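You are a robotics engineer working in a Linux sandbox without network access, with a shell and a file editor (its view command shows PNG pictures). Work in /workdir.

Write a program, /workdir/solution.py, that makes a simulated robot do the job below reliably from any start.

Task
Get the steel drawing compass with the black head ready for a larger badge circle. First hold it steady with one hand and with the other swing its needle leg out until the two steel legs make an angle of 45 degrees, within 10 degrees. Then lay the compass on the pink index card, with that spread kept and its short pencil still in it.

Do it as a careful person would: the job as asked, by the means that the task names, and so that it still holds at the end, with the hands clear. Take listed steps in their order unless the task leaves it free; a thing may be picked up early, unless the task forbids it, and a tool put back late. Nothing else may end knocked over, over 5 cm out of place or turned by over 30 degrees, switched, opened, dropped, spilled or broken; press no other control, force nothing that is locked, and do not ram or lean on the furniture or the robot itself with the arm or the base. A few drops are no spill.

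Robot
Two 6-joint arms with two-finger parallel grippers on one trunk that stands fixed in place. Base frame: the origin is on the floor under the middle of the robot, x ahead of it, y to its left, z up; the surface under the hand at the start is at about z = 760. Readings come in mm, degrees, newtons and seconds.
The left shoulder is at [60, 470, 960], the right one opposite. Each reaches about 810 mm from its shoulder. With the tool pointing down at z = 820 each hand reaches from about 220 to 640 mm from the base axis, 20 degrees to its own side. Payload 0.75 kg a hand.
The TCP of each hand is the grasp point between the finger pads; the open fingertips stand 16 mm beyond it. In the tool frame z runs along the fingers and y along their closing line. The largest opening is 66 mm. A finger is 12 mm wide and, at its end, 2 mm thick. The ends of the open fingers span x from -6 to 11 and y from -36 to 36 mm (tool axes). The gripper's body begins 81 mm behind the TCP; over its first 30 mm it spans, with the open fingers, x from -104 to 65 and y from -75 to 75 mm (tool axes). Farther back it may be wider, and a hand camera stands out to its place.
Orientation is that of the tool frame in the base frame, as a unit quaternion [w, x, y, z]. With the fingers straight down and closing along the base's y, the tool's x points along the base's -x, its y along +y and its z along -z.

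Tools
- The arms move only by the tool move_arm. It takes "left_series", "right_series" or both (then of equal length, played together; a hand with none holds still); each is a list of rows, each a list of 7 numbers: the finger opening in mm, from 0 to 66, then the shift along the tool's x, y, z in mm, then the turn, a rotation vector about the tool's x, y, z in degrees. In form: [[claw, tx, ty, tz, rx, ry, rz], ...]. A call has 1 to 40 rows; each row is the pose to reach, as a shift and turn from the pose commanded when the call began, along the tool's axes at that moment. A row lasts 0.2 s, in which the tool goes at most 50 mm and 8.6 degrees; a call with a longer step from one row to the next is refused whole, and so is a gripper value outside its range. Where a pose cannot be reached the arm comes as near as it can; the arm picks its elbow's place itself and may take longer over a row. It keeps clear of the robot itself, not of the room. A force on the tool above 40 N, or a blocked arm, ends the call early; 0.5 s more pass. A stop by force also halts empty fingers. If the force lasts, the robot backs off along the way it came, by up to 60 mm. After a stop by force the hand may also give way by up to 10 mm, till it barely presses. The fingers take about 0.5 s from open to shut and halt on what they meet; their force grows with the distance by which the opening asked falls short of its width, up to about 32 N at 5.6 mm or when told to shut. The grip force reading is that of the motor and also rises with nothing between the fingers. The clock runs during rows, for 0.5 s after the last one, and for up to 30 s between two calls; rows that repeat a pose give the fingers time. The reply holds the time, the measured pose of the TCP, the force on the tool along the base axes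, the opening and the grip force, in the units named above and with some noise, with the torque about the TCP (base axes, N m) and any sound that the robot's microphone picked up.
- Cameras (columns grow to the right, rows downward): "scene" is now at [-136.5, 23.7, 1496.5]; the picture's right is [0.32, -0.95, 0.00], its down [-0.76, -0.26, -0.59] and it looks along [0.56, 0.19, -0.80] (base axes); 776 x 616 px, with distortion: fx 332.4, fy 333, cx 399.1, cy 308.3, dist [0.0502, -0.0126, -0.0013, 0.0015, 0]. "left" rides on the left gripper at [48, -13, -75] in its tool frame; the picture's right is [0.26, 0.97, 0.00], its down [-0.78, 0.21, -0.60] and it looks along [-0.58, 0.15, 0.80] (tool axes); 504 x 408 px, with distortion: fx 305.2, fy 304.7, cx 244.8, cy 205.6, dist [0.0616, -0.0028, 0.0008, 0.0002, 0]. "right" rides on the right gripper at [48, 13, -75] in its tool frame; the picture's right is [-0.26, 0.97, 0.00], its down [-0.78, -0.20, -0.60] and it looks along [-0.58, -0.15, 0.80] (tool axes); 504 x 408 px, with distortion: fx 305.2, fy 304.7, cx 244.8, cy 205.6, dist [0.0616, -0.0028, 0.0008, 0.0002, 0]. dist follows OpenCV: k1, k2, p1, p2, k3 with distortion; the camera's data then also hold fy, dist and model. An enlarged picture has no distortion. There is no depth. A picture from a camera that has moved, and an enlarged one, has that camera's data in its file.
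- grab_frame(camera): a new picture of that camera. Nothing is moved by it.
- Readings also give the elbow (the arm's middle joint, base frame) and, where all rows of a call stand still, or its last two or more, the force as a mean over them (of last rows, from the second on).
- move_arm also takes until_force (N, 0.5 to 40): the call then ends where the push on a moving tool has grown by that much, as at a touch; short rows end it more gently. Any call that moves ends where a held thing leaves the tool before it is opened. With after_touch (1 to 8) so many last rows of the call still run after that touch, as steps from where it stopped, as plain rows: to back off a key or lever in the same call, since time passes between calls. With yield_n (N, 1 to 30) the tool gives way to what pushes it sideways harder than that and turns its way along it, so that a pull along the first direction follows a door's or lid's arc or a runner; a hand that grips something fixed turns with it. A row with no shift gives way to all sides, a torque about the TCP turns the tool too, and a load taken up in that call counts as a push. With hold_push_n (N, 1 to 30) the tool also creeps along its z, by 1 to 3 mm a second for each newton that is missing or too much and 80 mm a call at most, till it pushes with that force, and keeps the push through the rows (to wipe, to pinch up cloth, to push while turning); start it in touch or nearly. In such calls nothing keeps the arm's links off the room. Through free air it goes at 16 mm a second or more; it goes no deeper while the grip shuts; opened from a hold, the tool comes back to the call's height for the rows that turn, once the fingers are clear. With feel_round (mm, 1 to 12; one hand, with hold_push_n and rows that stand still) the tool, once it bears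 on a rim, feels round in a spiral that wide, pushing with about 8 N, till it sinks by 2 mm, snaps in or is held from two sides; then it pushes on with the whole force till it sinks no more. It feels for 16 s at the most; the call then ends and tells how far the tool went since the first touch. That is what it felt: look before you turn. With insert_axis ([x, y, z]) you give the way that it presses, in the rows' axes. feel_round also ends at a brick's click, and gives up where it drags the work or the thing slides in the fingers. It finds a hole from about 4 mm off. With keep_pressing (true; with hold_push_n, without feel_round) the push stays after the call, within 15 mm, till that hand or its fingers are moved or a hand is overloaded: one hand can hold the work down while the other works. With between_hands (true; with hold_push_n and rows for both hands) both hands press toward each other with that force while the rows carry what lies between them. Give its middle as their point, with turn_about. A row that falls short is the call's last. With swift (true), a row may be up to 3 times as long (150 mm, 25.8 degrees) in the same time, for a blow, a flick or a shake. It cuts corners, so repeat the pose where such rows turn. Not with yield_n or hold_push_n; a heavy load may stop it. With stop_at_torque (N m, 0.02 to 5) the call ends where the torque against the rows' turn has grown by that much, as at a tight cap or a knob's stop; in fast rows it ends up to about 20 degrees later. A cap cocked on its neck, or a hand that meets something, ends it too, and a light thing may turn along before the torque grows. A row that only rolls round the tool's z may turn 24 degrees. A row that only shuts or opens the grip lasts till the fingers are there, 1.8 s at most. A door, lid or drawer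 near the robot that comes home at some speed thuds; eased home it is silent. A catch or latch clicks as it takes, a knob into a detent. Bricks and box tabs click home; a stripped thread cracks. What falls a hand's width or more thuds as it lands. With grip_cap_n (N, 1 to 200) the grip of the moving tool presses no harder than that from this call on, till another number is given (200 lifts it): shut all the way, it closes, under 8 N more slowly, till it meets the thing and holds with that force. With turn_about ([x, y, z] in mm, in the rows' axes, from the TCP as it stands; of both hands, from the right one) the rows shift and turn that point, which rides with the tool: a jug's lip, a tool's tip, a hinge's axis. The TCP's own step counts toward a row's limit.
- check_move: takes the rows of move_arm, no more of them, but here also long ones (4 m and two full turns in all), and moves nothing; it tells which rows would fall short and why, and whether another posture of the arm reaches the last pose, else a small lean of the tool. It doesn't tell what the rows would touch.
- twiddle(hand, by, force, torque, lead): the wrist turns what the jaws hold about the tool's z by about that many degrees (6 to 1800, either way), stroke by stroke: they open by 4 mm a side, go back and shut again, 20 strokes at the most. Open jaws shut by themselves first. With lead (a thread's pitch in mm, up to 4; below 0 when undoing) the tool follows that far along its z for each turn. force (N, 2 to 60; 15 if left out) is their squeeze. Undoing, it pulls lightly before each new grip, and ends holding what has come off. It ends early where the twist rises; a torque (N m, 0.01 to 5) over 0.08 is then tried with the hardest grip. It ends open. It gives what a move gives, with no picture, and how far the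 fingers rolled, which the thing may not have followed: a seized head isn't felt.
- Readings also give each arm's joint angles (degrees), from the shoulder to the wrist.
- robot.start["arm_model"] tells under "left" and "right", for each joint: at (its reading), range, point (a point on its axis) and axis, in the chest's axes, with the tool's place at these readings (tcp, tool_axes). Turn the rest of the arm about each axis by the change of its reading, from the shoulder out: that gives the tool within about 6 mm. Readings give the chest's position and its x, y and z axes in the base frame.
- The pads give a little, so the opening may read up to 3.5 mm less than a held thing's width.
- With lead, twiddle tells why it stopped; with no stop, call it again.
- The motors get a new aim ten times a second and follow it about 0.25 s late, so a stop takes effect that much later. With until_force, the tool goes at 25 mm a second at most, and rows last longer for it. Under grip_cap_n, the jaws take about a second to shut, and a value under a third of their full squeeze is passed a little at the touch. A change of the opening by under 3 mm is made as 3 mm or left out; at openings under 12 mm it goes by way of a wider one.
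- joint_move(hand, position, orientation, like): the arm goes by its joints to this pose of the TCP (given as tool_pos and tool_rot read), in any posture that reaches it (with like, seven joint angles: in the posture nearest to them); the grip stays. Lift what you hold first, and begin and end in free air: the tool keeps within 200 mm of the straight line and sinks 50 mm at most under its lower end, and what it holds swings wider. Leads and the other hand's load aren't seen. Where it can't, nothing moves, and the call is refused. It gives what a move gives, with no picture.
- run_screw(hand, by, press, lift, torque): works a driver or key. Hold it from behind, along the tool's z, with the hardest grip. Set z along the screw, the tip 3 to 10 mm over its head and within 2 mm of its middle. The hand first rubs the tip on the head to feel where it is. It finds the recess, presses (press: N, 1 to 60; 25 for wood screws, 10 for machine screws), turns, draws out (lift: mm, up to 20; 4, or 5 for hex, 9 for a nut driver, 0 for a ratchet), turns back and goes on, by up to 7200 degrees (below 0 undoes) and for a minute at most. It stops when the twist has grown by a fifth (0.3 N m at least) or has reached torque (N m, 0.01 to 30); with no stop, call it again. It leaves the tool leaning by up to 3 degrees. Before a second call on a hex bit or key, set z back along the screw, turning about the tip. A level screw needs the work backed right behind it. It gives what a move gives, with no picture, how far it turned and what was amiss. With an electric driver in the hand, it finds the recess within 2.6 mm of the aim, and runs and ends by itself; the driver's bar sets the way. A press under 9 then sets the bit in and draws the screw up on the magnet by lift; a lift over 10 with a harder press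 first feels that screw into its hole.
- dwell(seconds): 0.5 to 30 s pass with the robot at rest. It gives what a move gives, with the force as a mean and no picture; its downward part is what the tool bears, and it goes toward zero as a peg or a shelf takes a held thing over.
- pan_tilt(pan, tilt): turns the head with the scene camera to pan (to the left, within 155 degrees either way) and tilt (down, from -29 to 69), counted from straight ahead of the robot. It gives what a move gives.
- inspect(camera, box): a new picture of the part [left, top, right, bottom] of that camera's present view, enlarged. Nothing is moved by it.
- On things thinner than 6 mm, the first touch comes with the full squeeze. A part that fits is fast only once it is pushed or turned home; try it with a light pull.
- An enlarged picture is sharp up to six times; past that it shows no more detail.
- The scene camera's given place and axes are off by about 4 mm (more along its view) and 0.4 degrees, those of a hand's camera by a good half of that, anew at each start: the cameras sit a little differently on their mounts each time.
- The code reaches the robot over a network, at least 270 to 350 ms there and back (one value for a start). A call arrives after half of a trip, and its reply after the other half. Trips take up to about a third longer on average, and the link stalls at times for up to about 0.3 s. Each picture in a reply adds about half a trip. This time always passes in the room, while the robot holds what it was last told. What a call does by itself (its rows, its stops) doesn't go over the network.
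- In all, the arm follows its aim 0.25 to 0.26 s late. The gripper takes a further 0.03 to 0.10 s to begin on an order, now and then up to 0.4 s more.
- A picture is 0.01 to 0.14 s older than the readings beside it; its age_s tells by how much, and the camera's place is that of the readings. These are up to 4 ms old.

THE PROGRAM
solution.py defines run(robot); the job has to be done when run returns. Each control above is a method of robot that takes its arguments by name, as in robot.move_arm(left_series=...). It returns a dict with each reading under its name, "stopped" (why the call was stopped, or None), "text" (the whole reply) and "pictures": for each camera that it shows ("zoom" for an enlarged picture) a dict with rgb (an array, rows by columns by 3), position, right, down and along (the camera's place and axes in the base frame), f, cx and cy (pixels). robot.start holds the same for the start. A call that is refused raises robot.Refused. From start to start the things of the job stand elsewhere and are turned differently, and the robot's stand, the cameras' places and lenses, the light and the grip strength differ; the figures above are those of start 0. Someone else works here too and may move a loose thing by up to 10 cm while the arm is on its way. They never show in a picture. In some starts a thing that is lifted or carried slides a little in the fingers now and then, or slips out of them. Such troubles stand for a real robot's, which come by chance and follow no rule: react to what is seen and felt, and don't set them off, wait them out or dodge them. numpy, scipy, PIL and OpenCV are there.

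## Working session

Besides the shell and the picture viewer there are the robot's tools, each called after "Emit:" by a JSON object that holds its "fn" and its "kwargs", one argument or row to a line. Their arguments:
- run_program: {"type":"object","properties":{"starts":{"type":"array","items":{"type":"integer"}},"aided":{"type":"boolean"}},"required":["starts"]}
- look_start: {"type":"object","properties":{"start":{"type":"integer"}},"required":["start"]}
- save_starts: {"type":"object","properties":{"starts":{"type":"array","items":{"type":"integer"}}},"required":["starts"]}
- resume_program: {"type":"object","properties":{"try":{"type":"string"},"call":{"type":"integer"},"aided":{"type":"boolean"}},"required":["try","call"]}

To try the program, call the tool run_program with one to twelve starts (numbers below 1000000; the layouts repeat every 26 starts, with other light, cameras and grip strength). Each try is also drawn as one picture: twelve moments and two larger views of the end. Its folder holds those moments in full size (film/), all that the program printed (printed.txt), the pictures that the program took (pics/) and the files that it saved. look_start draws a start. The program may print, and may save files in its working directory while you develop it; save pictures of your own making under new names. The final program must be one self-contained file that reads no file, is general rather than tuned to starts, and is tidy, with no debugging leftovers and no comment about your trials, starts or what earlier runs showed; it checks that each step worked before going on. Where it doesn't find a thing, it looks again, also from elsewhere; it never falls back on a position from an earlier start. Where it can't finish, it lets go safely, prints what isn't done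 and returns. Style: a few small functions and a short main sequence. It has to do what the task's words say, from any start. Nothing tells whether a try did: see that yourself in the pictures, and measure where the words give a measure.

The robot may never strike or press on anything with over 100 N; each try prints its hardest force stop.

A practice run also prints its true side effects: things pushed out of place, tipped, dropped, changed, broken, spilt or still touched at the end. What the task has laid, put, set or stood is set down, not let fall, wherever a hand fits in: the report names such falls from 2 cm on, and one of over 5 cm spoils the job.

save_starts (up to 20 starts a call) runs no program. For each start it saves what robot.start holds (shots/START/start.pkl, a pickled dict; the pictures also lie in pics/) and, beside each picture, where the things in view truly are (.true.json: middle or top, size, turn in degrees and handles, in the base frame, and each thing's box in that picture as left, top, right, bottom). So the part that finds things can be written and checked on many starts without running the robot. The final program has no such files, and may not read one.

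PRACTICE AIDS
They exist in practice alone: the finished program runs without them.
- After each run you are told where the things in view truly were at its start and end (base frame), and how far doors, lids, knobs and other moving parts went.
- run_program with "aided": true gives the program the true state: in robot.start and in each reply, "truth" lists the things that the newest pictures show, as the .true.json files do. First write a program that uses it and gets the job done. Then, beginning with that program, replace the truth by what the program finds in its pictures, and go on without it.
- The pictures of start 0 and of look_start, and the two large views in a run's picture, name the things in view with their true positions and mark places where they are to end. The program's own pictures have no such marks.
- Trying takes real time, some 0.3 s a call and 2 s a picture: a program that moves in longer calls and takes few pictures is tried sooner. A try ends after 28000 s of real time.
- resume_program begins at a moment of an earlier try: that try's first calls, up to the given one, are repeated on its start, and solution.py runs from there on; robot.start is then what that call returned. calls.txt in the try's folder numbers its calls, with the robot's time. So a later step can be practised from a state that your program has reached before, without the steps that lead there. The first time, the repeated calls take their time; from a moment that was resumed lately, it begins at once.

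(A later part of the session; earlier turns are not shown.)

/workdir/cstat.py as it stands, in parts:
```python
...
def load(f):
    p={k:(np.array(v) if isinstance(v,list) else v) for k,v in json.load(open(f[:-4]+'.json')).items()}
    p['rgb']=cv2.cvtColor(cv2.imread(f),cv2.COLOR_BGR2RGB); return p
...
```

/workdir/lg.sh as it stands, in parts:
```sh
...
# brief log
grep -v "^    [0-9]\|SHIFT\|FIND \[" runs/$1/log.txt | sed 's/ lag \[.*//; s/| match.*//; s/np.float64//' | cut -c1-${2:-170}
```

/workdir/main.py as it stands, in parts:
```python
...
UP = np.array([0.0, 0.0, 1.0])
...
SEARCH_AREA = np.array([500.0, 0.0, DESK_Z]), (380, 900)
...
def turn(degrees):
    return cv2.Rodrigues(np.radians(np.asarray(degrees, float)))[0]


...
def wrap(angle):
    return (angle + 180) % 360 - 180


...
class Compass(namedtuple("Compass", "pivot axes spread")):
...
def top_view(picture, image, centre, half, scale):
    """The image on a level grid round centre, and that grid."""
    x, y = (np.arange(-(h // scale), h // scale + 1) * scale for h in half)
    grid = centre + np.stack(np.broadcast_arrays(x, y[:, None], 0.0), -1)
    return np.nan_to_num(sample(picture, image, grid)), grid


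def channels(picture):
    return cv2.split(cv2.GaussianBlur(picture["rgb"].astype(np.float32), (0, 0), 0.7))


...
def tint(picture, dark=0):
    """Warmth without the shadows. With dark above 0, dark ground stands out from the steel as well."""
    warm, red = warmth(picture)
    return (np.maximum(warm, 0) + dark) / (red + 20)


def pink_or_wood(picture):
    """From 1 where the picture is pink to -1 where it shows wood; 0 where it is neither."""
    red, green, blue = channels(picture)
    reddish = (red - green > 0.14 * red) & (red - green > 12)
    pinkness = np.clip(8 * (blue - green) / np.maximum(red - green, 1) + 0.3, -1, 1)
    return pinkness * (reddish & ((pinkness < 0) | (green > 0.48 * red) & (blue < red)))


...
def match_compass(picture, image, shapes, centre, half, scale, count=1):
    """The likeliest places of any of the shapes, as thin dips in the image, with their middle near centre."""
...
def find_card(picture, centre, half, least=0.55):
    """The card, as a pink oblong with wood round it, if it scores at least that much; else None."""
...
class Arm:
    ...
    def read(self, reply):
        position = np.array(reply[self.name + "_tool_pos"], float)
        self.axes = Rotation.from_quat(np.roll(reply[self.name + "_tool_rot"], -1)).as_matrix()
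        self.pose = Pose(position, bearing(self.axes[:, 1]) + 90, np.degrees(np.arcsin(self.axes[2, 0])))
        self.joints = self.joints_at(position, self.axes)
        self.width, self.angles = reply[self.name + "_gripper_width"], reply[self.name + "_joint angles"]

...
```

Emit:
{"fn": "run_program", "kwargs": {
  "starts": [7014,7000,7011,7001]
}}

```text
start 7014: the program ran to its end; ended at 185 s after 133 calls; force stops 0; side effects: none; picture: runs/023_start7014/film.png
truly, at the start (base frame, mm): drawing compass middle [462.0, 57.0, 765.0], turned -90.0 degrees; compass needle leg middle [469.0, 77.0, 764.0], turned to 23.6 degrees (shut 6.0, open 90.0); index card middle [373.0, -115.0, 761.0], turned -138.0 degrees; compass head middle [430.0, 80.0, 765.0], turned to 11.8 degrees (shut 0.0, open 48.0); short pencil middle [474.0, 44.0, 766.0], turned -15.0 degrees; left table drawer middle [456.0, 310.0, 665.0], slid to 0.0 (shut 0.0, open 300.0); drawing sheet middle [638.0, 318.0, 760.0], its own corners [[537.0, 469.0, 760.0], [529.0, 172.0, 760.0], [739.0, 167.0, 760.0], [747.0, 464.0, 760.0]], 100% lying open; large paper disc middle [575.0, -285.0, 760.0], its own corners [[547.0, -257.0, 760.0], [547.0, -313.0, 760.0], [603.0, -313.0, 760.0], [604.0, -257.0, 760.0]], 100% lying open; steel ruler middle [661.0, -66.0, 760.0], turned -90.0 degrees; right table drawer middle [456.0, -310.0, 665.0], slid to 0.0 (shut 0.0, open 300.0); medium paper disc middle [570.0, -375.0, 760.0], its own corners [[543.0, -362.0, 760.0], [557.0, -403.0, 760.0], [597.0, -388.0, 760.0], [583.0, -348.0, 760.0]], 100% lying open
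truly, at the end (base frame, mm): drawing compass middle [380.0, -121.0, 767.0], turned -46.0 degrees; compass needle leg middle [359.0, -91.0, 766.0], turned to 46.5 degrees (shut 6.0, open 90.0); index card middle [373.0, -115.0, 761.0], turned -137.0 degrees; medium paper disc middle [570.0, -375.0, 760.0], its own corners [[543.0, -362.0, 760.0], [557.0, -403.0, 760.0], [597.0, -388.0, 760.0], [583.0, -348.0, 760.0]], 100% lying open; small paper disc middle [565.0, -447.0, 760.0], its own corners [[545.0, -445.0, 760.0], [563.0, -467.0, 760.0], [585.0, -449.0, 760.0], [567.0, -427.0, 760.0]], 100% lying open; large paper disc middle [575.0, -285.0, 760.0], its own corners [[547.0, -257.0, 760.0], [547.0, -313.0, 760.0], [603.0, -313.0, 760.0], [604.0, -257.0, 760.0]], 100% lying open; right table drawer middle [456.0, -310.0, 665.0], slid to 0.0 (shut 0.0, open 300.0); left table drawer middle [456.0, 310.0, 665.0], slid to 0.0 (shut 0.0, open 300.0); ribbon middle [595.0, -523.0, 761.0], its own corners [[537.0, -510.0, 760.0], [539.0, -531.0, 760.0], [652.0, -534.0, 760.0], [650.0, -513.0, 760.0]], 100% lying open; short pencil middle [398.0, -122.0, 768.0], turned 29.0 degrees; compass head middle [341.0, -126.0, 768.0], turned to 23.2 degrees (shut 0.0, open 48.0); compass clamp nut middle [416.0, -121.0, 768.0], turned to 0.0 degrees (shut 0.0, open 180.0); drawing sheet middle [638.0, 318.0, 760.0], its own corners [[537.0, 469.0, 760.0], [529.0, 172.0, 760.0], [739.0, 167.0, 760.0], [747.0, 464.0, 760.0]], 100% lying open; ribbon middle [600.0, -575.0, 761.0], its own corners [[544.0, -559.0, 760.0], [545.0, -580.0, 760.0], [656.0, -591.0, 760.0], [656.0, -569.0, 760.0]], 100% lying open; paper offcut middle [590.0, 600.0, 760.0], its own corners [[563.0, 629.0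, 760.0], [595.0, 561.0, 760.0], [617.0, 571.0, 760.0], [585.0, 639.0, 760.0]], 100% lying open; safety pin middle [685.0, -420.0, 761.0], turned -55.0 degrees
truly, parts that move: compass needle leg turns from 6 (shut) to 90 (open) degrees: 23.6 at the start, 23.6 to 46.5 on the way, 46.5 at the end; compass head turns from 0 (shut) to 48 (open) degrees: 11.8 at the start, 11.8 to 23.3 on the way, 23.2 at the end; left table drawer slides from 0 (shut) to 300 (open) mm: 0 at the start, 0 to 0 on the way, 0 at the end; right table drawer slides from 0 (shut) to 300 (open) mm: 0 at the start, 0 to 0 on the way, 0 at the end; compass clamp nut turns from 0 (shut) to 180 (open) degrees: 0 at the start, 0 to 0 on the way, 0 at the end; glue stick knob turns from 0 (shut) to 180 (open) degrees: -0 at the start, -0 to -0 on the way, -0 at the end
Done: the compass lies on the card, spread to 46 degrees.

start 7000: the program ran to its end; ended at 243 s after 139 calls; force stops 0; side effects: none; picture: runs/023_start7000/film.png
truly, at the start (base frame, mm): drawing compass middle [534.0, 685.0, 765.0], turned -45.0 degrees; compass needle leg middle [525.0, 705.0, 764.0], turned to 23.6 degrees (shut 6.0, open 90.0); index card middle [679.0, 430.0, 761.0], turned -136.0 degrees; left table drawer middle [351.0, 860.0, 665.0], slid to 0.0 (shut 0.0, open 300.0); compass head middle [495.0, 679.0, 765.0], turned to 11.8 degrees (shut 0.0, open 48.0); drawing sheet middle [474.0, 994.0, 760.0], its own corners [[295.0, 1030.0, 760.0], [500.0, 814.0, 760.0], [652.0, 959.0, 760.0], [448.0, 1174.0, 760.0]], 100% lying open; paper offcut middle [240.0, 1160.0, 760.0], its own corners [[201.0, 1161.0, 760.0], [272.0, 1136.0, 760.0], [280.0, 1158.0, 760.0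], [209.0, 1184.0, 760.0]], 100% lying open; short pencil middle [552.0, 685.0, 766.0], turned 30.0 degrees
truly, at the end (base frame, mm): drawing compass middle [681.0, 427.0, 767.0], turned -59.0 degrees; compass needle leg middle [668.0, 460.0, 766.0], turned to 46.1 degrees (shut 6.0, open 90.0); index card middle [679.0, 430.0, 761.0], turned -136.0 degrees; compass head middle [641.0, 431.0, 768.0], turned to 23.0 degrees (shut 0.0, open 48.0); short pencil middle [699.0, 422.0, 768.0], turned 16.0 degrees; compass clamp nut middle [717.0, 418.0, 768.0], turned to 0.0 degrees (shut 0.0, open 180.0)
truly, parts that move: compass needle leg turns from 6 (shut) to 90 (open) degrees: 23.6 at the start, 23.5 to 46.1 on the way, 46.1 at the end; left table drawer slides from 0 (shut) to 300 (open) mm: 0 at the start, 0 to 0 on the way, 0 at the end; compass head turns from 0 (shut) to 48 (open) degrees: 11.8 at the start, 11.7 to 23 on the way, 23 at the end; compass clamp nut turns from 0 (shut) to 180 (open) degrees: 0 at the start, 0 to 0 on the way, 0 at the end; right table drawer slides from 0 (shut) to 300 (open) mm: 0 at the start, 0 to 0 on the way, 0 at the end
Done: the compass lies on the card, spread to 46 degrees.

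start 7011: the program ran to its end; ended at 243 s after 163 calls; force stops 0; side effects: none; picture: runs/023_start7011/film.png
truly, at the start (base frame, mm): drawing compass middle [412.0, 157.0, 765.0], turned -90.0 degrees; compass needle leg middle [419.0, 177.0, 764.0], turned to 23.6 degrees (shut 6.0, open 90.0); index card middle [261.0, -37.0, 761.0], turned 129.0 degrees; short pencil middle [424.0, 144.0, 766.0], turned -15.0 degrees; compass head middle [380.0, 180.0, 765.0], turned to 11.8 degrees (shut 0.0, open 48.0); drawing sheet middle [588.0, 418.0, 760.0], its own corners [[487.0, 569.0, 760.0], [479.0, 272.0, 760.0], [689.0, 267.0, 760.0], [697.0, 564.0, 760.0]], 100% lying open; large paper disc middle [525.0, -185.0, 760.0], its own corners [[497.0, -157.0, 760.0], [497.0, -213.0, 760.0], [553.0, -213.0, 760.0], [554.0, -157.0, 760.0]], 100% lying open; steel ruler middle [611.0, 34.0, 760.0], turned -90.0 degrees; medium paper disc middle [520.0, -275.0, 760.0], its own corners [[493.0, -262.0, 760.0], [507.0, -302.0, 760.0], [547.0, -288.0, 760.0], [533.0, -248.0, 760.0]], 100% lying open; long pencil middle [735.0, 400.0, 764.0], turned -86.0 degrees; paper offcut middle [540.0, 700.0, 760.0], its own corners [[513.0, 729.0, 760.0], [545.0, 661.0, 760.0], [567.0, 671.0, 760.0], [535.0, 739.0, 760.0]], 100% lying open; paper offcut middle [635.0, 685.0, 760.0], its own corners [[647.0, 715.0, 760.0], [603.0, 678.0, 760.0], [623.0, 654.0, 760.0], [667.0, 692.0, 760.0]], 100% lying open; small paper disc middle [515.0, -347.0, 760.0], its own corners [[495.0, -345.0, 760.0], [513.0, -367.0, 760.0], [535.0, -349.0, 760.0], [517.0, -327.0, 760.0]], 100% lying open; large paper disc middle [645.0, -200.0, 760.0], its own corners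 [[612.0, -177.0, 760.0], [622.0, -232.0, 760.0], [677.0, -223.0, 760.0], [668.0, -167.0, 760.0]], 100% lying open; eraser middle [745.0, 560.0, 766.0], turned -104.0 degrees
truly, at the end (base frame, mm): drawing compass middle [265.0, -44.0, 767.0], turned 29.0 degrees; compass needle leg middle [231.0, -57.0, 765.0], turned to 47.0 degrees (shut 6.0, open 90.0); index card middle [261.0, -36.0, 761.0], turned 129.0 degrees; small paper disc middle [515.0, -347.0, 760.0], its own corners [[495.0, -345.0, 760.0], [513.0, -367.0, 760.0], [535.0, -349.0, 760.0], [517.0, -327.0, 760.0]], 100% lying open; ribbon middle [545.0, -423.0, 761.0], its own corners [[487.0, -410.0, 760.0], [489.0, -431.0, 760.0], [602.0, -434.0, 760.0], [600.0, -413.0, 760.0]], 100% lying open; medium paper disc middle [520.0, -275.0, 760.0], its own corners [[493.0, -262.0, 760.0], [507.0, -302.0, 760.0], [547.0, -288.0, 760.0], [533.0, -248.0, 760.0]], 100% lying open; ribbon middle [550.0, -475.0, 761.0], its own corners [[494.0, -459.0, 760.0], [495.0, -480.0, 760.0], [606.0, -491.0, 760.0], [606.0, -469.0, 760.0]], 100% lying open; drawing sheet middle [588.0, 418.0, 760.0], its own corners [[487.0, 569.0, 760.0], [479.0, 272.0, 760.0], [689.0, 267.0, 760.0], [697.0, 564.0, 760.0]], 100% lying open; ribbon middle [556.0, -527.0, 761.0], its own corners [[501.0, -507.0, 760.0], [500.0, -528.0, 761.0], [611.0, -546.0, 760.0], [612.0, -525.0, 760.0]], 100% lying open; large paper disc middle [525.0, -185.0, 760.0], its own corners [[497.0, -157.0, 760.0], [497.0, -213.0, 760.0], [553.0, -213.0, 760.0], [554.0, -157.0, 760.0]], 100% lying open; safety pin middle [635.0, -320.0, 761.0], turned -55.0 degrees; round badge card middle [675.0, -400.0, 761.0], turned -90.0 degrees; compass head middle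 [260.0, -84.0, 768.0], turned to 23.5 degrees (shut 0.0, open 48.0); round badge card middle [685.0, -485.0, 761.0], turned -90.0 degrees; large paper disc middle [645.0, -200.0, 760.0], its own corners [[612.0, -177.0, 760.0], [622.0, -232.0, 760.0], [677.0, -223.0, 760.0], [668.0, -167.0, 760.0]], 100% lying open; long pencil middle [735.0, 400.0, 764.0], turned -86.0 degrees
truly, parts that move: compass needle leg turns from 6 (shut) to 90 (open) degrees: 23.6 at the start, 23.6 to 47.7 on the way, 47 at the end; compass head turns from 0 (shut) to 48 (open) degrees: 11.8 at the start, 11.8 to 23.8 on the way, 23.5 at the end; compass clamp nut turns from 0 (shut) to 180 (open) degrees: 0 at the start, 0 to 0 on the way, 0 at the end; glue stick knob turns from 0 (shut) to 180 (open) degrees: -0 at the start, -0 to -0 on the way, -0 at the end
Done: the compass lies on the card, spread to 45 degrees.

start 7001: the program ran to its end; ended at 233 s after 165 calls; force stops 0; side effects: none; picture: runs/023_start7001/film.png
truly, at the start (base frame, mm): drawing compass middle [412.0, 157.0, 765.0], turned -90.0 degrees; compass needle leg middle [419.0, 177.0, 764.0], turned to 23.6 degrees (shut 6.0, open 90.0); index card middle [277.0, -89.0, 761.0], turned 177.0 degrees; compass head middle [380.0, 180.0, 765.0], turned to 11.8 degrees (shut 0.0, open 48.0); short pencil middle [424.0, 144.0, 766.0], turned -15.0 degrees; compass clamp nut middle [438.0, 131.0, 766.0], turned to 0.0 degrees (shut 0.0, open 180.0); drawing sheet middle [588.0, 418.0, 760.0], its own corners [[487.0, 569.0, 760.0], [479.0, 272.0, 760.0], [689.0, 267.0, 760.0], [697.0, 564.0, 760.0]], 100% lying open; large paper disc middle [525.0, -185.0, 760.0], its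 own corners [[497.0, -157.0, 760.0], [497.0, -213.0, 760.0], [553.0, -213.0, 760.0], [554.0, -157.0, 760.0]], 100% lying open; steel ruler middle [611.0, 34.0, 760.0], turned -90.0 degrees; long pencil middle [735.0, 400.0, 764.0], turned -86.0 degrees; medium paper disc middle [520.0, -275.0, 760.0], its own corners [[493.0, -262.0, 760.0], [507.0, -302.0, 760.0], [547.0, -288.0, 760.0], [533.0, -248.0, 760.0]], 100% lying open; sketch pen middle [737.0, 121.0, 765.0], turned 2.0 degrees
truly, at the end (base frame, mm): drawing compass middle [274.0, -90.0, 767.0], turned 81.0 degrees; compass needle leg middle [263.0, -123.0, 765.0], turned to 45.6 degrees (shut 6.0, open 90.0); index card middle [277.0, -89.0, 761.0], turned 177.0 degrees; small paper disc middle [515.0, -347.0, 760.0], its own corners [[495.0, -345.0, 760.0], [513.0, -367.0, 760.0], [535.0, -349.0, 760.0], [517.0, -327.0, 760.0]], 100% lying open; ribbon middle [545.0, -423.0, 761.0], its own corners [[487.0, -410.0, 760.0], [489.0, -431.0, 760.0], [602.0, -434.0, 760.0], [600.0, -413.0, 760.0]], 100% lying open; medium paper disc middle [520.0, -275.0, 760.0], its own corners [[493.0, -262.0, 760.0], [507.0, -302.0, 760.0], [547.0, -288.0, 760.0], [533.0, -248.0, 760.0]], 100% lying open; ribbon middle [550.0, -475.0, 761.0], its own corners [[494.0, -459.0, 760.0], [495.0, -480.0, 760.0], [606.0, -491.0, 760.0], [606.0, -469.0, 760.0]], 100% lying open; drawing sheet middle [588.0, 418.0, 760.0], its own corners [[487.0, 569.0, 760.0], [479.0, 272.0, 760.0], [689.0, 267.0, 760.0], [697.0, 564.0, 760.0]], 100% lying open; ribbon middle [556.0, -527.0, 761.0], its own corners [[501.0, -507.0, 760.0], [500.0, -528.0, 761.0], [611.0, -546.0, 760.0], [612.0, -525.0, 760.0]], 100% lying open; large paper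 disc middle [525.0, -185.0, 760.0], its own corners [[497.0, -157.0, 760.0], [497.0, -213.0, 760.0], [553.0, -213.0, 760.0], [554.0, -157.0, 760.0]], 100% lying open; safety pin middle [635.0, -320.0, 761.0], turned -55.0 degrees; compass head middle [302.0, -118.0, 768.0], turned to 22.8 degrees (shut 0.0, open 48.0); round badge card middle [675.0, -400.0, 761.0], turned -90.0 degrees; round badge card middle [685.0, -485.0, 761.0], turned -90.0 degrees; large paper disc middle [645.0, -200.0, 760.0], its own corners [[612.0, -177.0, 760.0], [622.0, -232.0, 760.0], [677.0, -223.0, 760.0], [668.0, -167.0, 760.0]], 100% lying open; short pencil middle [264.0, -75.0, 768.0], turned 156.0 degrees
truly, parts that move: compass needle leg turns from 6 (shut) to 90 (open) degrees: 23.6 at the start, 23.6 to 45.8 on the way, 45.6 at the end; compass head turns from 0 (shut) to 48 (open) degrees: 11.8 at the start, 11.8 to 22.9 on the way, 22.8 at the end; compass clamp nut turns from 0 (shut) to 180 (open) degrees: 0 at the start, 0 to 0 on the way, 0 at the end; silver safety pin point turns from 0 (shut) to 28 (open) degrees: 0 at the start, 0 to 0 on the way, 0 at the end
Done: the compass lies on the card, spread to 43 degrees.
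```

```bash
cd /workdir && for r in 7014 7000 7011 7001; do echo "-- $r"; grep "SETBACK\|relay\|LEFT\|FIND NONE\|CARD" runs/023_start$r/log.txt | sed 's/np.float64//; s/Card(centre=array//' | cut -c1-90; done; python - <<'EOF'
import ast,re
s=open('/workdir/main.py').read(); t=ast.parse(s)
names=set()
for n in ast.walk(t):
    if isinstance(n,(ast.FunctionDef,ast.ClassDef)): names.add(n.name)
for n in t.body:
    if isinstance(n,ast.Assign):
        for x in ast.walk(n.targets[0]):
            if isinstance(x,ast.Name): names.add(x.id)
print([n for n in names if len(re.findall(r'\b'+n+r'\b',s))<2], len(s.split('\n')))
EOF
```

```text
-- 7014
  CARD 006_scene ([ 376., -112.,  760.]), yaw=(43.0))
  FIND NONE guess piv [ 322.3 -138.1  765. ] h -30.0 up [-0. -0.] s 45.0
  LEFT the legs stand at 20 degrees overhang 165.3
  CARD 064_scene None
  relay_pose left [441.2  -9.4 774.7] yaw -1.9 lean 30.0
  CARD 081_scene ([ 376., -112.,  760.]), yaw=(43.0))
  FIND NONE guess piv [ 322.3 -140.1  765. ] h -30.0 up [-0. -0.] s 45.0
  LEFT the compass does not lie on the card overhang 152.0
  CARD 104_scene ([ 376., -113.,  760.]), yaw=(43.0))
  CARD 110_right ([ 378., -120.,  759.]), yaw=(47.0))
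  CARD 132_scene ([ 376., -112.,  760.]), yaw=(43.0))
  LEFT None overhang 3.3
  LEFT None overhang 3.3
-- 7000
  CARD 007_scene ([694., 432., 760.]), yaw=(43.0))
  FIND NONE guess piv [645.3 479.  765. ] h 20.0 up [0. 0.] s 20.0
  LEFT the legs stand at 21 degrees overhang 280.7
  relay_pose left [499.6 676.1 778.6] yaw 8.7 lean 30.0
  CARD 056_scene ([694., 432., 760.]), yaw=(44.5))
  FIND NONE guess piv [664.7 486.1 765. ] h -150.0 up [-0.  0.] s 45.0
  FIND NONE guess piv [602.1 481.8 765. ] h 20.0 up [ 0. -0.] s 20.0
  LEFT the legs stand at 20 degrees overhang 285.5
  CARD 113_scene ([694., 432., 760.]), yaw=(44.5))
  CARD 121_left ([681. , 417. , 758.8]), yaw=(40.0))
  CARD 138_scene ([694., 432., 760.]), yaw=(44.5))
  LEFT None overhang 1.3
  LEFT None overhang 1.3
-- 7011
  CARD 006_scene ([267., -32., 760.]), yaw=(128.5))
  FIND NONE guess piv [236.  -24.7 765. ] h 110.0 up [0. 0.] s 45.0
  LEFT the legs stand at 21 degrees overhang 248.4
  CARD 069_scene ([266., -33., 760.]), yaw=(127.0))
  CARD 077_left ([262., -32., 760.]), yaw=(133.0))
  relay_pose left [289.9  63.4 779.7] yaw 104.4 lean 30.0
  CARD 099_scene ([267., -32., 760.]), yaw=(128.5))
  FIND NONE guess piv [236.  -24.7 765. ] h 110.0 up [0. 0.] s 45.0
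  LEFT the compass does not lie on the card overhang 114.7
  CARD 136_scene ([267., -32., 760.]), yaw=(128.5))
  CARD 142_right ([264. , -42. , 760.1]), yaw=(130.0))
  CARD 162_scene ([267., -31., 760.]), yaw=(128.5))
  LEFT None overhang 5.7
  LEFT None overhang 5.7
-- 7001
  CARD 006_scene ([283., -84., 760.]), yaw=(-3.0))
  FIND NONE guess piv [352.9 -72.6 765. ] h 140.0 up [0. 0.] s 45.0
  LEFT the legs stand at 20 degrees overhang 245.3
  CARD 080_scene ([282., -85., 760.]), yaw=(-4.5))
  relay_pose left [382.8 -77.1 775.5] yaw -31.4 lean 30.0
  CARD 102_scene ([283., -84., 760.]), yaw=(-3.0))
  FIND NONE guess piv [277. -93. 765.] h 0.0 up [ 0. -0.] s 45.0
  LEFT the compass does not lie on the card overhang 126.5
  CARD 142_scene ([283., -85., 760.]), yaw=(-3.0))
  CARD 148_right ([280. , -87. , 758.8]), yaw=(-3.0))
  CARD 164_scene ([283., -84., 760.]), yaw=(-3.0))
  LEFT None overhang 4.3
  LEFT None overhang 4.3
['__init__', 'run'] 820
```

View /workdir/runs/023_start7011/film.png

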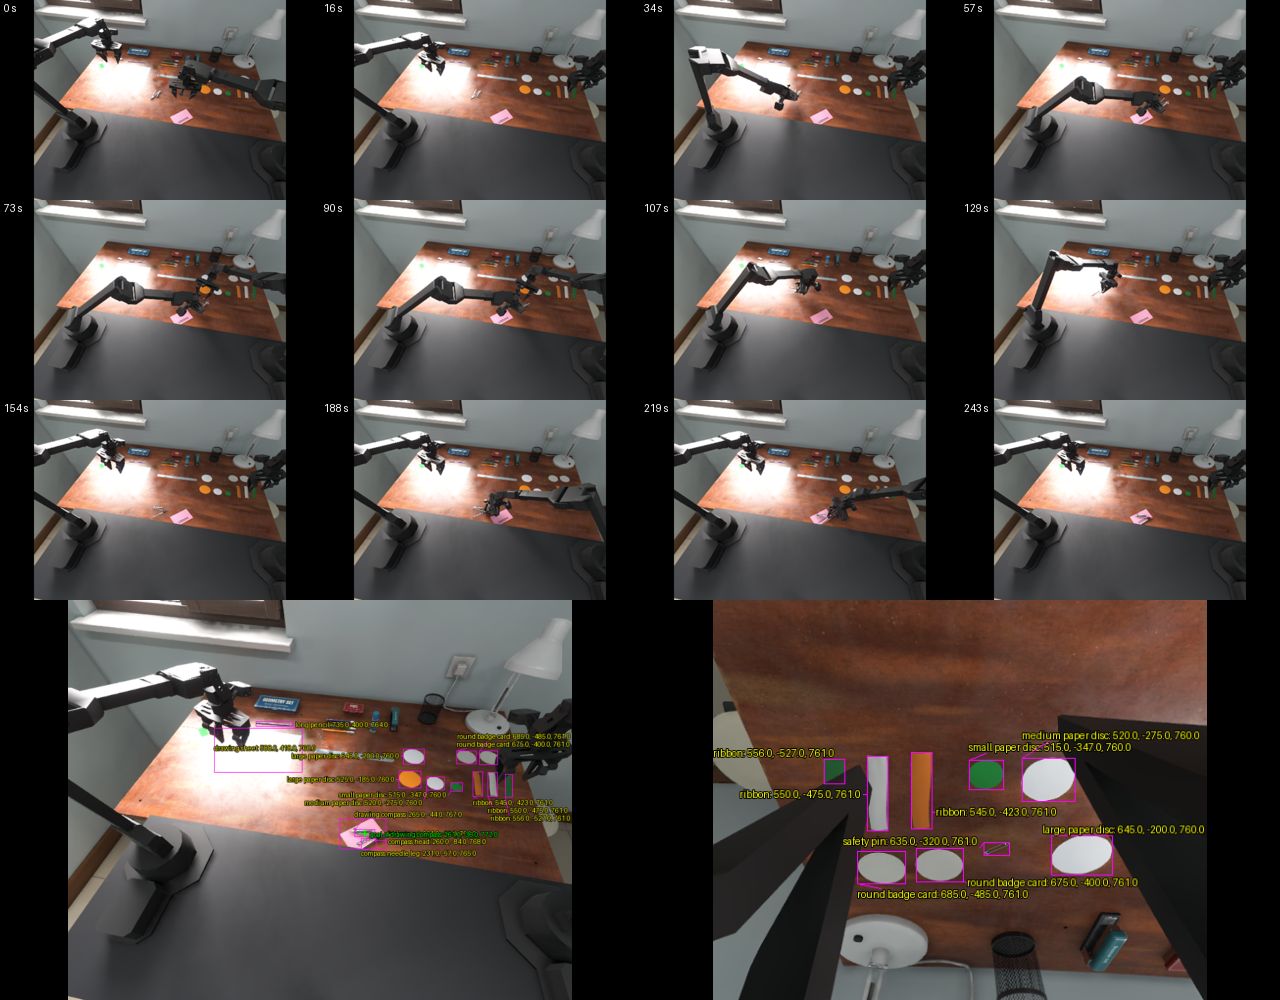

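Emit:
{"fn": "save_starts", "kwargs": {
  "starts": [20000,20001,20002,20003,20004,20005,20006,20007,20008,20009,20010,20011,20012,20013,20014,20015,20016,20017,20018,20019]
}}

```text
shots/20000: start.pkl, pics/000_scene.true.json, pics/000_right.true.json, pics/000_left.true.json
shots/20001: start.pkl, pics/000_scene.true.json, pics/000_right.true.json, pics/000_left.true.json
shots/20002: start.pkl, pics/000_scene.true.json, pics/000_right.true.json, pics/000_left.true.json
shots/20003: start.pkl, pics/000_scene.true.json, pics/000_right.true.json, pics/000_left.true.json
shots/20004: start.pkl, pics/000_scene.true.json, pics/000_right.true.json, pics/000_left.true.json
shots/20005: start.pkl, pics/000_scene.true.json, pics/000_right.true.json, pics/000_left.true.json
shots/20006: start.pkl, pics/000_scene.true.json, pics/000_right.true.json, pics/000_left.true.json
shots/20007: start.pkl, pics/000_scene.true.json, pics/000_right.true.json, pics/000_left.true.json
shots/20008: start.pkl, pics/000_scene.true.json, pics/000_right.true.json, pics/000_left.true.json
shots/20009: start.pkl, pics/000_scene.true.json, pics/000_right.true.json, pics/000_left.true.json
shots/20010: start.pkl, pics/000_scene.true.json, pics/000_right.true.json, pics/000_left.true.json
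shots/20011: start.pkl, pics/000_scene.true.json, pics/000_right.true.json, pics/000_left.true.json
shots/20012: start.pkl, pics/000_scene.true.json, pics/000_right.true.json, pics/000_left.true.json
shots/20013: start.pkl, pics/000_scene.true.json, pics/000_right.true.json, pics/000_left.true.json
shots/20014: start.pkl, pics/000_scene.true.json, pics/000_right.true.json, pics/000_left.true.json
shots/20015: start.pkl, pics/000_scene.true.json, pics/000_right.true.json, pics/000_left.true.json
shots/20016: start.pkl, pics/000_scene.true.json, pics/000_right.true.json, pics/000_left.true.json
shots/20017: start.pkl, pics/000_scene.true.json, pics/000_right.true.json, pics/000_left.true.json
shots/20018: start.pkl, pics/000_scene.true.json, pics/000_right.true.json, pics/000_left.true.json
shots/20019: start.pkl, pics/000_scene.true.json, pics/000_right.true.json, pics/000_left.true.json
```

Emit:
{"fn": "save_starts", "kwargs": {
  "starts": [20020,20021,20022,20023,20024,20025,20026,20027,20028,20029,20030,20031,20032,20033,20034,20035,20036,20037,20038,20039]
}}

```text
shots/20020: start.pkl, pics/000_scene.true.json, pics/000_right.true.json, pics/000_left.true.json
shots/20021: start.pkl, pics/000_scene.true.json, pics/000_right.true.json, pics/000_left.true.json
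shots/20022: start.pkl, pics/000_scene.true.json, pics/000_right.true.json, pics/000_left.true.json
shots/20023: start.pkl, pics/000_scene.true.json, pics/000_right.true.json, pics/000_left.true.json
shots/20024: start.pkl, pics/000_scene.true.json, pics/000_right.true.json, pics/000_left.true.json
shots/20025: start.pkl, pics/000_scene.true.json, pics/000_right.true.json, pics/000_left.true.json
shots/20026: start.pkl, pics/000_scene.true.json, pics/000_right.true.json, pics/000_left.true.json
shots/20027: start.pkl, pics/000_scene.true.json, pics/000_right.true.json, pics/000_left.true.json
shots/20028: start.pkl, pics/000_scene.true.json, pics/000_right.true.json, pics/000_left.true.json
shots/20029: start.pkl, pics/000_scene.true.json, pics/000_right.true.json, pics/000_left.true.json
shots/20030: start.pkl, pics/000_scene.true.json, pics/000_right.true.json, pics/000_left.true.json
shots/20031: start.pkl, pics/000_scene.true.json, pics/000_right.true.json, pics/000_left.true.json
shots/20032: start.pkl, pics/000_scene.true.json, pics/000_right.true.json, pics/000_left.true.json
shots/20033: start.pkl, pics/000_scene.true.json, pics/000_right.true.json, pics/000_left.true.json
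shots/20034: start.pkl, pics/000_scene.true.json, pics/000_right.true.json, pics/000_left.true.json
shots/20035: start.pkl, pics/000_scene.true.json, pics/000_right.true.json, pics/000_left.true.json
shots/20036: start.pkl, pics/000_scene.true.json, pics/000_right.true.json, pics/000_left.true.json
shots/20037: start.pkl, pics/000_scene.true.json, pics/000_right.true.json, pics/000_left.true.json
shots/20038: start.pkl, pics/000_scene.true.json, pics/000_right.true.json, pics/000_left.true.json
shots/20039: start.pkl, pics/000_scene.true.json, pics/000_right.true.json, pics/000_left.true.json
```

Emit:
{"fn": "save_starts", "kwargs": {
  "starts": [20040,20041,20042,20043,20044,20045,20046,20047,20048,20049,20050,20051,20052,20053,20054,20055,20056,20057,20058,20059]
}}

```text
shots/20040: start.pkl, pics/000_scene.true.json, pics/000_right.true.json, pics/000_left.true.json
shots/20041: start.pkl, pics/000_scene.true.json, pics/000_right.true.json, pics/000_left.true.json
shots/20042: start.pkl, pics/000_scene.true.json, pics/000_right.true.json, pics/000_left.true.json
shots/20043: start.pkl, pics/000_scene.true.json, pics/000_right.true.json, pics/000_left.true.json
shots/20044: start.pkl, pics/000_scene.true.json, pics/000_right.true.json, pics/000_left.true.json
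shots/20045: start.pkl, pics/000_scene.true.json, pics/000_right.true.json, pics/000_left.true.json
shots/20046: start.pkl, pics/000_scene.true.json, pics/000_right.true.json, pics/000_left.true.json
shots/20047: start.pkl, pics/000_scene.true.json, pics/000_right.true.json, pics/000_left.true.json
shots/20048: start.pkl, pics/000_scene.true.json, pics/000_right.true.json, pics/000_left.true.json
shots/20049: start.pkl, pics/000_scene.true.json, pics/000_right.true.json, pics/000_left.true.json
shots/20050: start.pkl, pics/000_scene.true.json, pics/000_right.true.json, pics/000_left.true.json
shots/20051: start.pkl, pics/000_scene.true.json, pics/000_right.true.json, pics/000_left.true.json
shots/20052: start.pkl, pics/000_scene.true.json, pics/000_right.true.json, pics/000_left.true.json
shots/20053: start.pkl, pics/000_scene.true.json, pics/000_right.true.json, pics/000_left.true.json
shots/20054: start.pkl, pics/000_scene.true.json, pics/000_right.true.json, pics/000_left.true.json
shots/20055: start.pkl, pics/000_scene.true.json, pics/000_right.true.json, pics/000_left.true.json
shots/20056: start.pkl, pics/000_scene.true.json, pics/000_right.true.json, pics/000_left.true.json
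shots/20057: start.pkl, pics/000_scene.true.json, pics/000_right.true.json, pics/000_left.true.json
shots/20058: start.pkl, pics/000_scene.true.json, pics/000_right.true.json, pics/000_left.true.json
shots/20059: start.pkl, pics/000_scene.true.json, pics/000_right.true.json, pics/000_left.true.json
```

Emit:
{"fn": "save_starts", "kwargs": {
  "starts": [20060,20061,20062,20063,20064,20065,20066,20067,20068,20069,20070,20071,20072,20073,20074,20075,20076,20077,20078,20079]
}}

```text
shots/20060: start.pkl, pics/000_scene.true.json, pics/000_right.true.json, pics/000_left.true.json
shots/20061: start.pkl, pics/000_scene.true.json, pics/000_right.true.json, pics/000_left.true.json
shots/20062: start.pkl, pics/000_scene.true.json, pics/000_right.true.json, pics/000_left.true.json
shots/20063: start.pkl, pics/000_scene.true.json, pics/000_right.true.json, pics/000_left.true.json
shots/20064: start.pkl, pics/000_scene.true.json, pics/000_right.true.json, pics/000_left.true.json
shots/20065: start.pkl, pics/000_scene.true.json, pics/000_right.true.json, pics/000_left.true.json
shots/20066: start.pkl, pics/000_scene.true.json, pics/000_right.true.json, pics/000_left.true.json
shots/20067: start.pkl, pics/000_scene.true.json, pics/000_right.true.json, pics/000_left.true.json
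shots/20068: start.pkl, pics/000_scene.true.json, pics/000_right.true.json, pics/000_left.true.json
shots/20069: start.pkl, pics/000_scene.true.json, pics/000_right.true.json, pics/000_left.true.json
shots/20070: start.pkl, pics/000_scene.true.json, pics/000_right.true.json, pics/000_left.true.json
shots/20071: start.pkl, pics/000_scene.true.json, pics/000_right.true.json, pics/000_left.true.json
shots/20072: start.pkl, pics/000_scene.true.json, pics/000_right.true.json, pics/000_left.true.json
shots/20073: start.pkl, pics/000_scene.true.json, pics/000_right.true.json, pics/000_left.true.json
shots/20074: start.pkl, pics/000_scene.true.json, pics/000_right.true.json, pics/000_left.true.json
shots/20075: start.pkl, pics/000_scene.true.json, pics/000_right.true.json, pics/000_left.true.json
shots/20076: start.pkl, pics/000_scene.true.json, pics/000_right.true.json, pics/000_left.true.json
shots/20077: start.pkl, pics/000_scene.true.json, pics/000_right.true.json, pics/000_left.true.json
shots/20078: start.pkl, pics/000_scene.true.json, pics/000_right.true.json, pics/000_left.true.json
shots/20079: start.pkl, pics/000_scene.true.json, pics/000_right.true.json, pics/000_left.true.json
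```

```bash
cd /workdir && cat > t11.py <<'EOF'
import sys,pickle,json,numpy as np,cv2
from main import *
cv2.setNumThreads(1)
def truth(s):
    return {t['name']:t for c in['left','right','scene'] for t in json.load(open(f'shots/{s}/pics/000_{c}.true.json'))['things']}
shapes=[Compass(np.zeros(3), turn(UP*h)@turn([f,0,0]), s) for h,f,s in product(range(0,360,10),(0,180),(20,45))]
if __name__=='__main__':
  for s in range(int(sys.argv[1]),int(sys.argv[2])):
    p=pickle.load(open(f'shots/{s}/start.pkl','rb'))['pictures']['scene']; T=truth(s%26)
    cc=np.array(T['index card']['centre'],float); piv=np.array(T['compass head']['pivot'],float)
    true=Compass(piv,turn(UP*(27.5 if s%26==6 else -17.5)),20)
    card=find_card(p,*SEARCH_AREA)
    ms=match_compass(p,tint(p),shapes,SEARCH_AREA[0]+5*UP,SEARCH_AREA[1],2.0,6)
    rank=[i for i,m in enumerate(ms) if norm(m.middle-true.middle)<25 and abs(wrap(m.heading-true.heading))<21 and m.needle_side>0]
    v,_=top_view(p,tint(p),true.middle,(45,45),2.0); r,_=top_view(p,channels(p)[1],true.middle,(45,45),2.0)
    print(s,s%26,'card',None if card is None else round(norm(card.centre-cc)),'rank',rank,'tint %.2f green %.0f'%(np.median(v),np.median(r)),flush=True)
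EOF
python t11.py 20000 20040 > /tmp/a.txt & cd /workdir; python t11.py 20040 20080 > /tmp/b.txt; wait; cat /tmp/a.txt /tmp/b.txt | awk '$4=="None" || $4>15 || $6!="[0]" || $8<0.3'; cat /tmp/a.txt /tmp/b.txt | wc -l
```

```text
20001 7 card 2 rank [0] tint 0.29 green 102
20006 12 card 2 rank [0] tint 0.27 green 80
20028 8 card None rank [0] tint 0.34 green 120
20037 17 card 8 rank [0] tint 0.24 green 126
20054 8 card 5 rank [0] tint 0.24 green 81
20057 11 card 2 rank [0] tint 0.26 green 103
20070 24 card None rank [0] tint 0.46 green 108
20079 7 card 6 rank [0] tint 0.26 green 145
80
```

```bash
cd /workdir && python - <<'EOF'
import cv2,numpy as np
ims=[cv2.resize(cv2.imread(f'shots/{s}/pics/000_scene.png'),(582,462)) for s in (20028,20070,20037,20079)]
cv2.imwrite('/tmp/c1.png',np.vstack([np.hstack(ims[:2]),np.hstack(ims[2:])]))
EOF
```

```text
(no output)
```

View /tmp/c1.png

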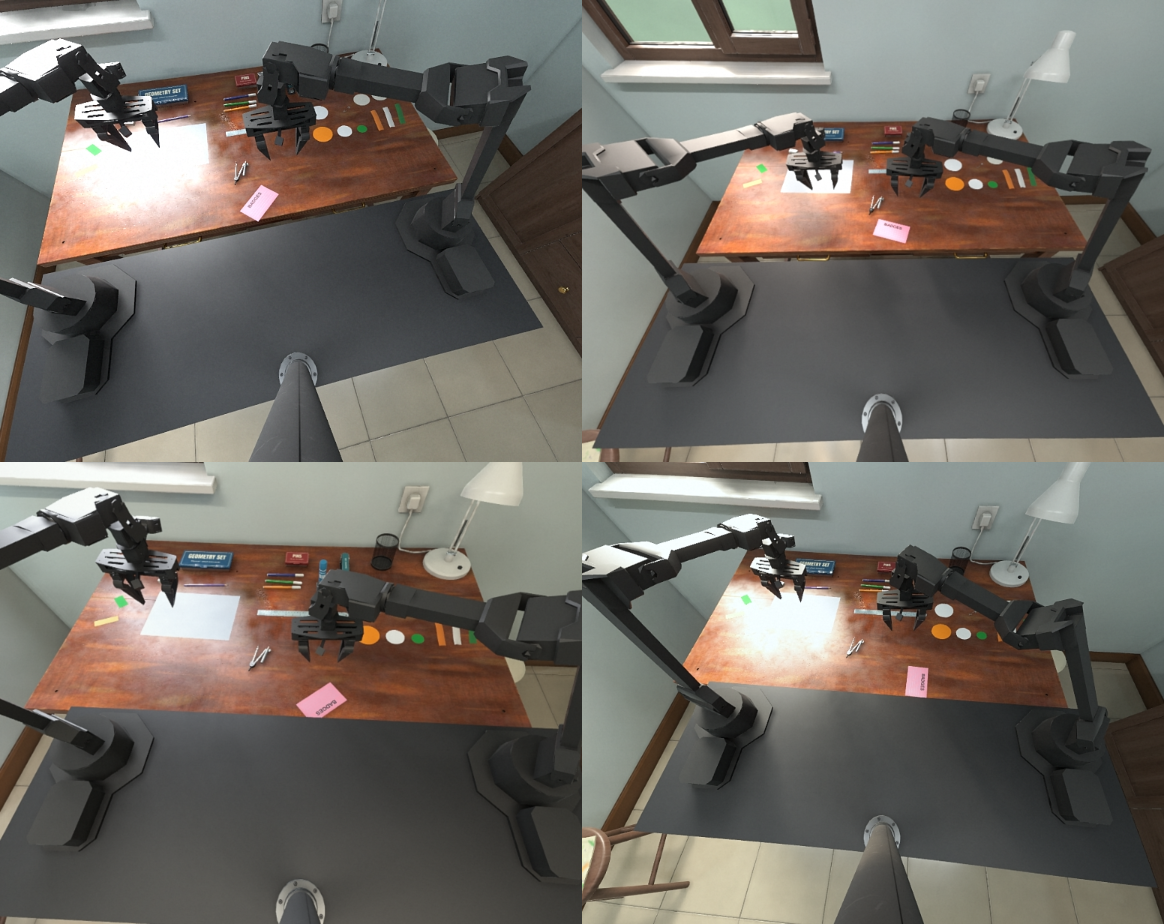

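```bash
cd /workdir && cat > t12.py <<'EOF'
import pickle
from t11 import *
rows=[]
for s in list(range(20000,20080))+list(range(26)):
    p=pickle.load(open(f'shots/{s}/start.pkl','rb'))['pictures']['scene']; T=truth(s%26)
    cc=np.array(T['index card']['centre'],float)
    R,G,B=[np.median(top_view(p,x,cc,(20,20),2.0)[0]) for x in channels(p)]
    rows.append((s,R,G,B,(R-G)/R,(B-G)/(R-G),top_view(p,pink_or_wood(p),cc,(20,20),2.0)[0].mean()))
for r in sorted(rows,key=lambda r:r[4])[:10]+sorted(rows,key=lambda r:r[5])[:5]: print(r[0],np.round(r[1:],2))
EOF
python t12.py
```

```text
20028 [2.5386e+02 2.2040e+02 2.4724e+02 1.3000e-01 8.0000e-01 3.2000e-01]
20020 [2.3904e+02 2.0632e+02 2.2968e+02 1.4000e-01 7.1000e-01 4.1000e-01]
20070 [2.5412e+02 2.1517e+02 2.3749e+02 1.5000e-01 5.7000e-01 5.5000e-01]
20073 [2.5376e+02 2.0551e+02 2.0989e+02 1.9000e-01 9.0000e-02 9.3000e-01]
20014 [2.5432e+02 2.0162e+02 2.0778e+02 2.1000e-01 1.2000e-01 9.7000e-01]
20066 [196.83 148.82 184.14   0.24   0.74   1.  ]
20033 [199.67 150.7  179.3    0.25   0.58   1.  ]
20079 [236.96 178.07 198.41   0.25   0.35   1.  ]
1 [129.65  94.26 107.32   0.27   0.37   0.76]
13 [202.38 145.27 171.84   0.28   0.47   1.  ]
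20062 [2.0234e+02 1.1656e+02 1.2237e+02 4.2000e-01 7.0000e-02 8.3000e-01]
20046 [2.2514e+02 1.3448e+02 1.4216e+02 4.0000e-01 8.0000e-02 9.7000e-01]
20073 [2.5376e+02 2.0551e+02 2.0989e+02 1.9000e-01 9.0000e-02 9.3000e-01]
20014 [2.5432e+02 2.0162e+02 2.0778e+02 2.1000e-01 1.2000e-01 9.7000e-01]
20078 [2.5221e+02 1.6129e+02 1.7252e+02 3.6000e-01 1.2000e-01 1.0000e+00]
```

```bash
cd /workdir && cat > t12.py <<'EOF'
import pickle
from t11 import *
import matplotlib; matplotlib.use('Agg'); import matplotlib.pyplot as plt
EOF
python -c "import matplotlib" 2>&1 | tail -1; cat > t12.py <<'EOF'
import pickle
from t11 import *
np.set_printoptions(precision=2,suppress=True,linewidth=200)
rows=[]
for s in list(range(20000,20080))+list(range(26)):
    p=pickle.load(open(f'shots/{s}/start.pkl','rb'))['pictures']['scene']; T=truth(s%26)
    cc=np.array(T['index card']['centre'],float); r,g,b=ch=channels(p)
    R,G,B=[np.median(top_view(p,x,cc,(20,20),2.0)[0]) for x in ch]
    red=(r-g>0.14*r)&(r-g>12); hue=(b-g)/np.maximum(r-g,1)
    sh=np.array(T['drawing sheet']['centre'],float); v=[top_view(p,x,sh,(70,70),4.0)[0] for x in ch]; m=v[1]>=np.percentile(v[1],75)
    Rw,Gw,Bw=[np.median(x[m]) for x in v]
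    # sheen: highest card-sized mean hue away from the card
    view,grid=top_view(p,np.float32(np.where(red&(b<r),hue,-0.5)),*SEARCH_AREA,4.0); view[view==0]=-.5; view[norm(grid-cc,axis=-1)<85]=-.5
    rows.append((s,(B-G)/(R-G),np.median(hue[red]),np.percentile(hue[red],25),cv2.blur(view,(19,19)).max(),(Rw-Gw)/Rw,(Bw-Rw)/Rw,(R-G)/R))
rows=np.array(sorted(rows,key=lambda r:r[1]))
print('start card wood50 wood25 sheen sheet(r-g) sheet(b-r) card(r-g)'); print(rows[:8]); print(rows[48:52]); print(rows[-8:])
print('card-wood',np.percentile(rows[:,1]-rows[:,2],[0,5,50,95,100]),'sheen-wood',np.percentile(rows[:,4]-rows[:,2],[0,50,90,95,100]),'sheen',np.percentile(rows[:,4],[50,90,95,100]))
print(rows[np.argsort(-rows[:,4])[:6]]); print(rows[np.argsort(-rows[:,5])[:5]])
EOF
python t12.py
```

```text
ModuleNotFoundError: No module named 'matplotlib'
start card wood50 wood25 sheen sheet(r-g) sheet(b-r) card(r-g)
[[20062.       0.07    -0.51    -0.68    -0.27     0.09    -0.14     0.42]
 [20046.       0.08    -0.56    -0.96    -0.33     0.06    -0.1      0.4 ]
 [20073.       0.09    -0.42    -0.5     -0.29     0.01    -0.07     0.19]
 [20014.       0.12    -0.53    -0.75    -0.24    -0.      -0.       0.21]
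 [20078.       0.12    -0.62    -0.75    -0.38    -0.      -0.       0.36]
 [20042.       0.14    -0.39    -0.44    -0.13     0.04    -0.01     0.39]
 [20010.       0.14    -0.53    -0.63    -0.36    -0.      -0.       0.33]
 [20050.       0.15    -0.46    -0.51    -0.33    -0.01    -0.02     0.35]]
[[20018.       0.28    -0.51    -0.67    -0.19    -0.02     0.02     0.28]
 [20071.       0.29    -0.39    -0.46    -0.12    -0.02     0.05     0.34]
 [20051.       0.29    -0.4     -0.47    -0.01    -0.03     0.09     0.34]
 [    2.       0.29    -0.47    -0.52    -0.33    -0.07     0.09     0.32]]
[[   13.       0.47    -0.44    -0.51    -0.24    -0.11     0.19     0.28]
 [    9.       0.47    -0.41    -0.5     -0.3      0.02    -0.03     0.34]
 [20026.       0.52    -0.36    -0.47    -0.06    -0.      -0.       0.31]
 [20070.       0.57    -0.45    -0.61    -0.17    -0.      -0.       0.15]
 [20033.       0.58    -0.47    -0.54    -0.26    -0.12     0.2      0.25]
 [20020.       0.71    -0.47    -0.56    -0.34    -0.02     0.03     0.14]
 [20066.       0.74    -0.47    -0.54    -0.22    -0.19     0.32     0.24]
 [20028.       0.8     -0.43    -0.55    -0.26    -0.       0.       0.13]]
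card-wood [0.51 0.62 0.74 0.9  1.23] sheen-wood [0.08 0.24 0.37 0.4  0.66] sheen [-0.23 -0.08 -0.02  0.22]
[[20052.       0.35    -0.44    -0.56     0.22    -0.05     0.16     0.33]
 [20016.       0.4     -0.35    -0.43     0.15    -0.06     0.18     0.33]
 [20015.       0.19    -0.48    -0.59     0.07    -0.03     0.02     0.32]
 [20056.       0.4     -0.47    -0.54     0.01    -0.15     0.29     0.3 ]
 [20001.       0.21    -0.41    -0.51    -0.01    -0.02     0.07     0.36]
 [20051.       0.29    -0.4     -0.47    -0.01    -0.03     0.09     0.34]]
[[20062.       0.07    -0.51    -0.68    -0.27     0.09    -0.14     0.42]
 [20000.       0.17    -0.51    -0.86    -0.2      0.06    -0.07     0.38]
 [20046.       0.08    -0.56    -0.96    -0.33     0.06    -0.1      0.4 ]
 [   16.       0.17    -0.4     -0.53    -0.15     0.06    -0.07     0.4 ]
 [20019.       0.27    -0.47    -0.65    -0.27     0.04    -0.07     0.35]]
```

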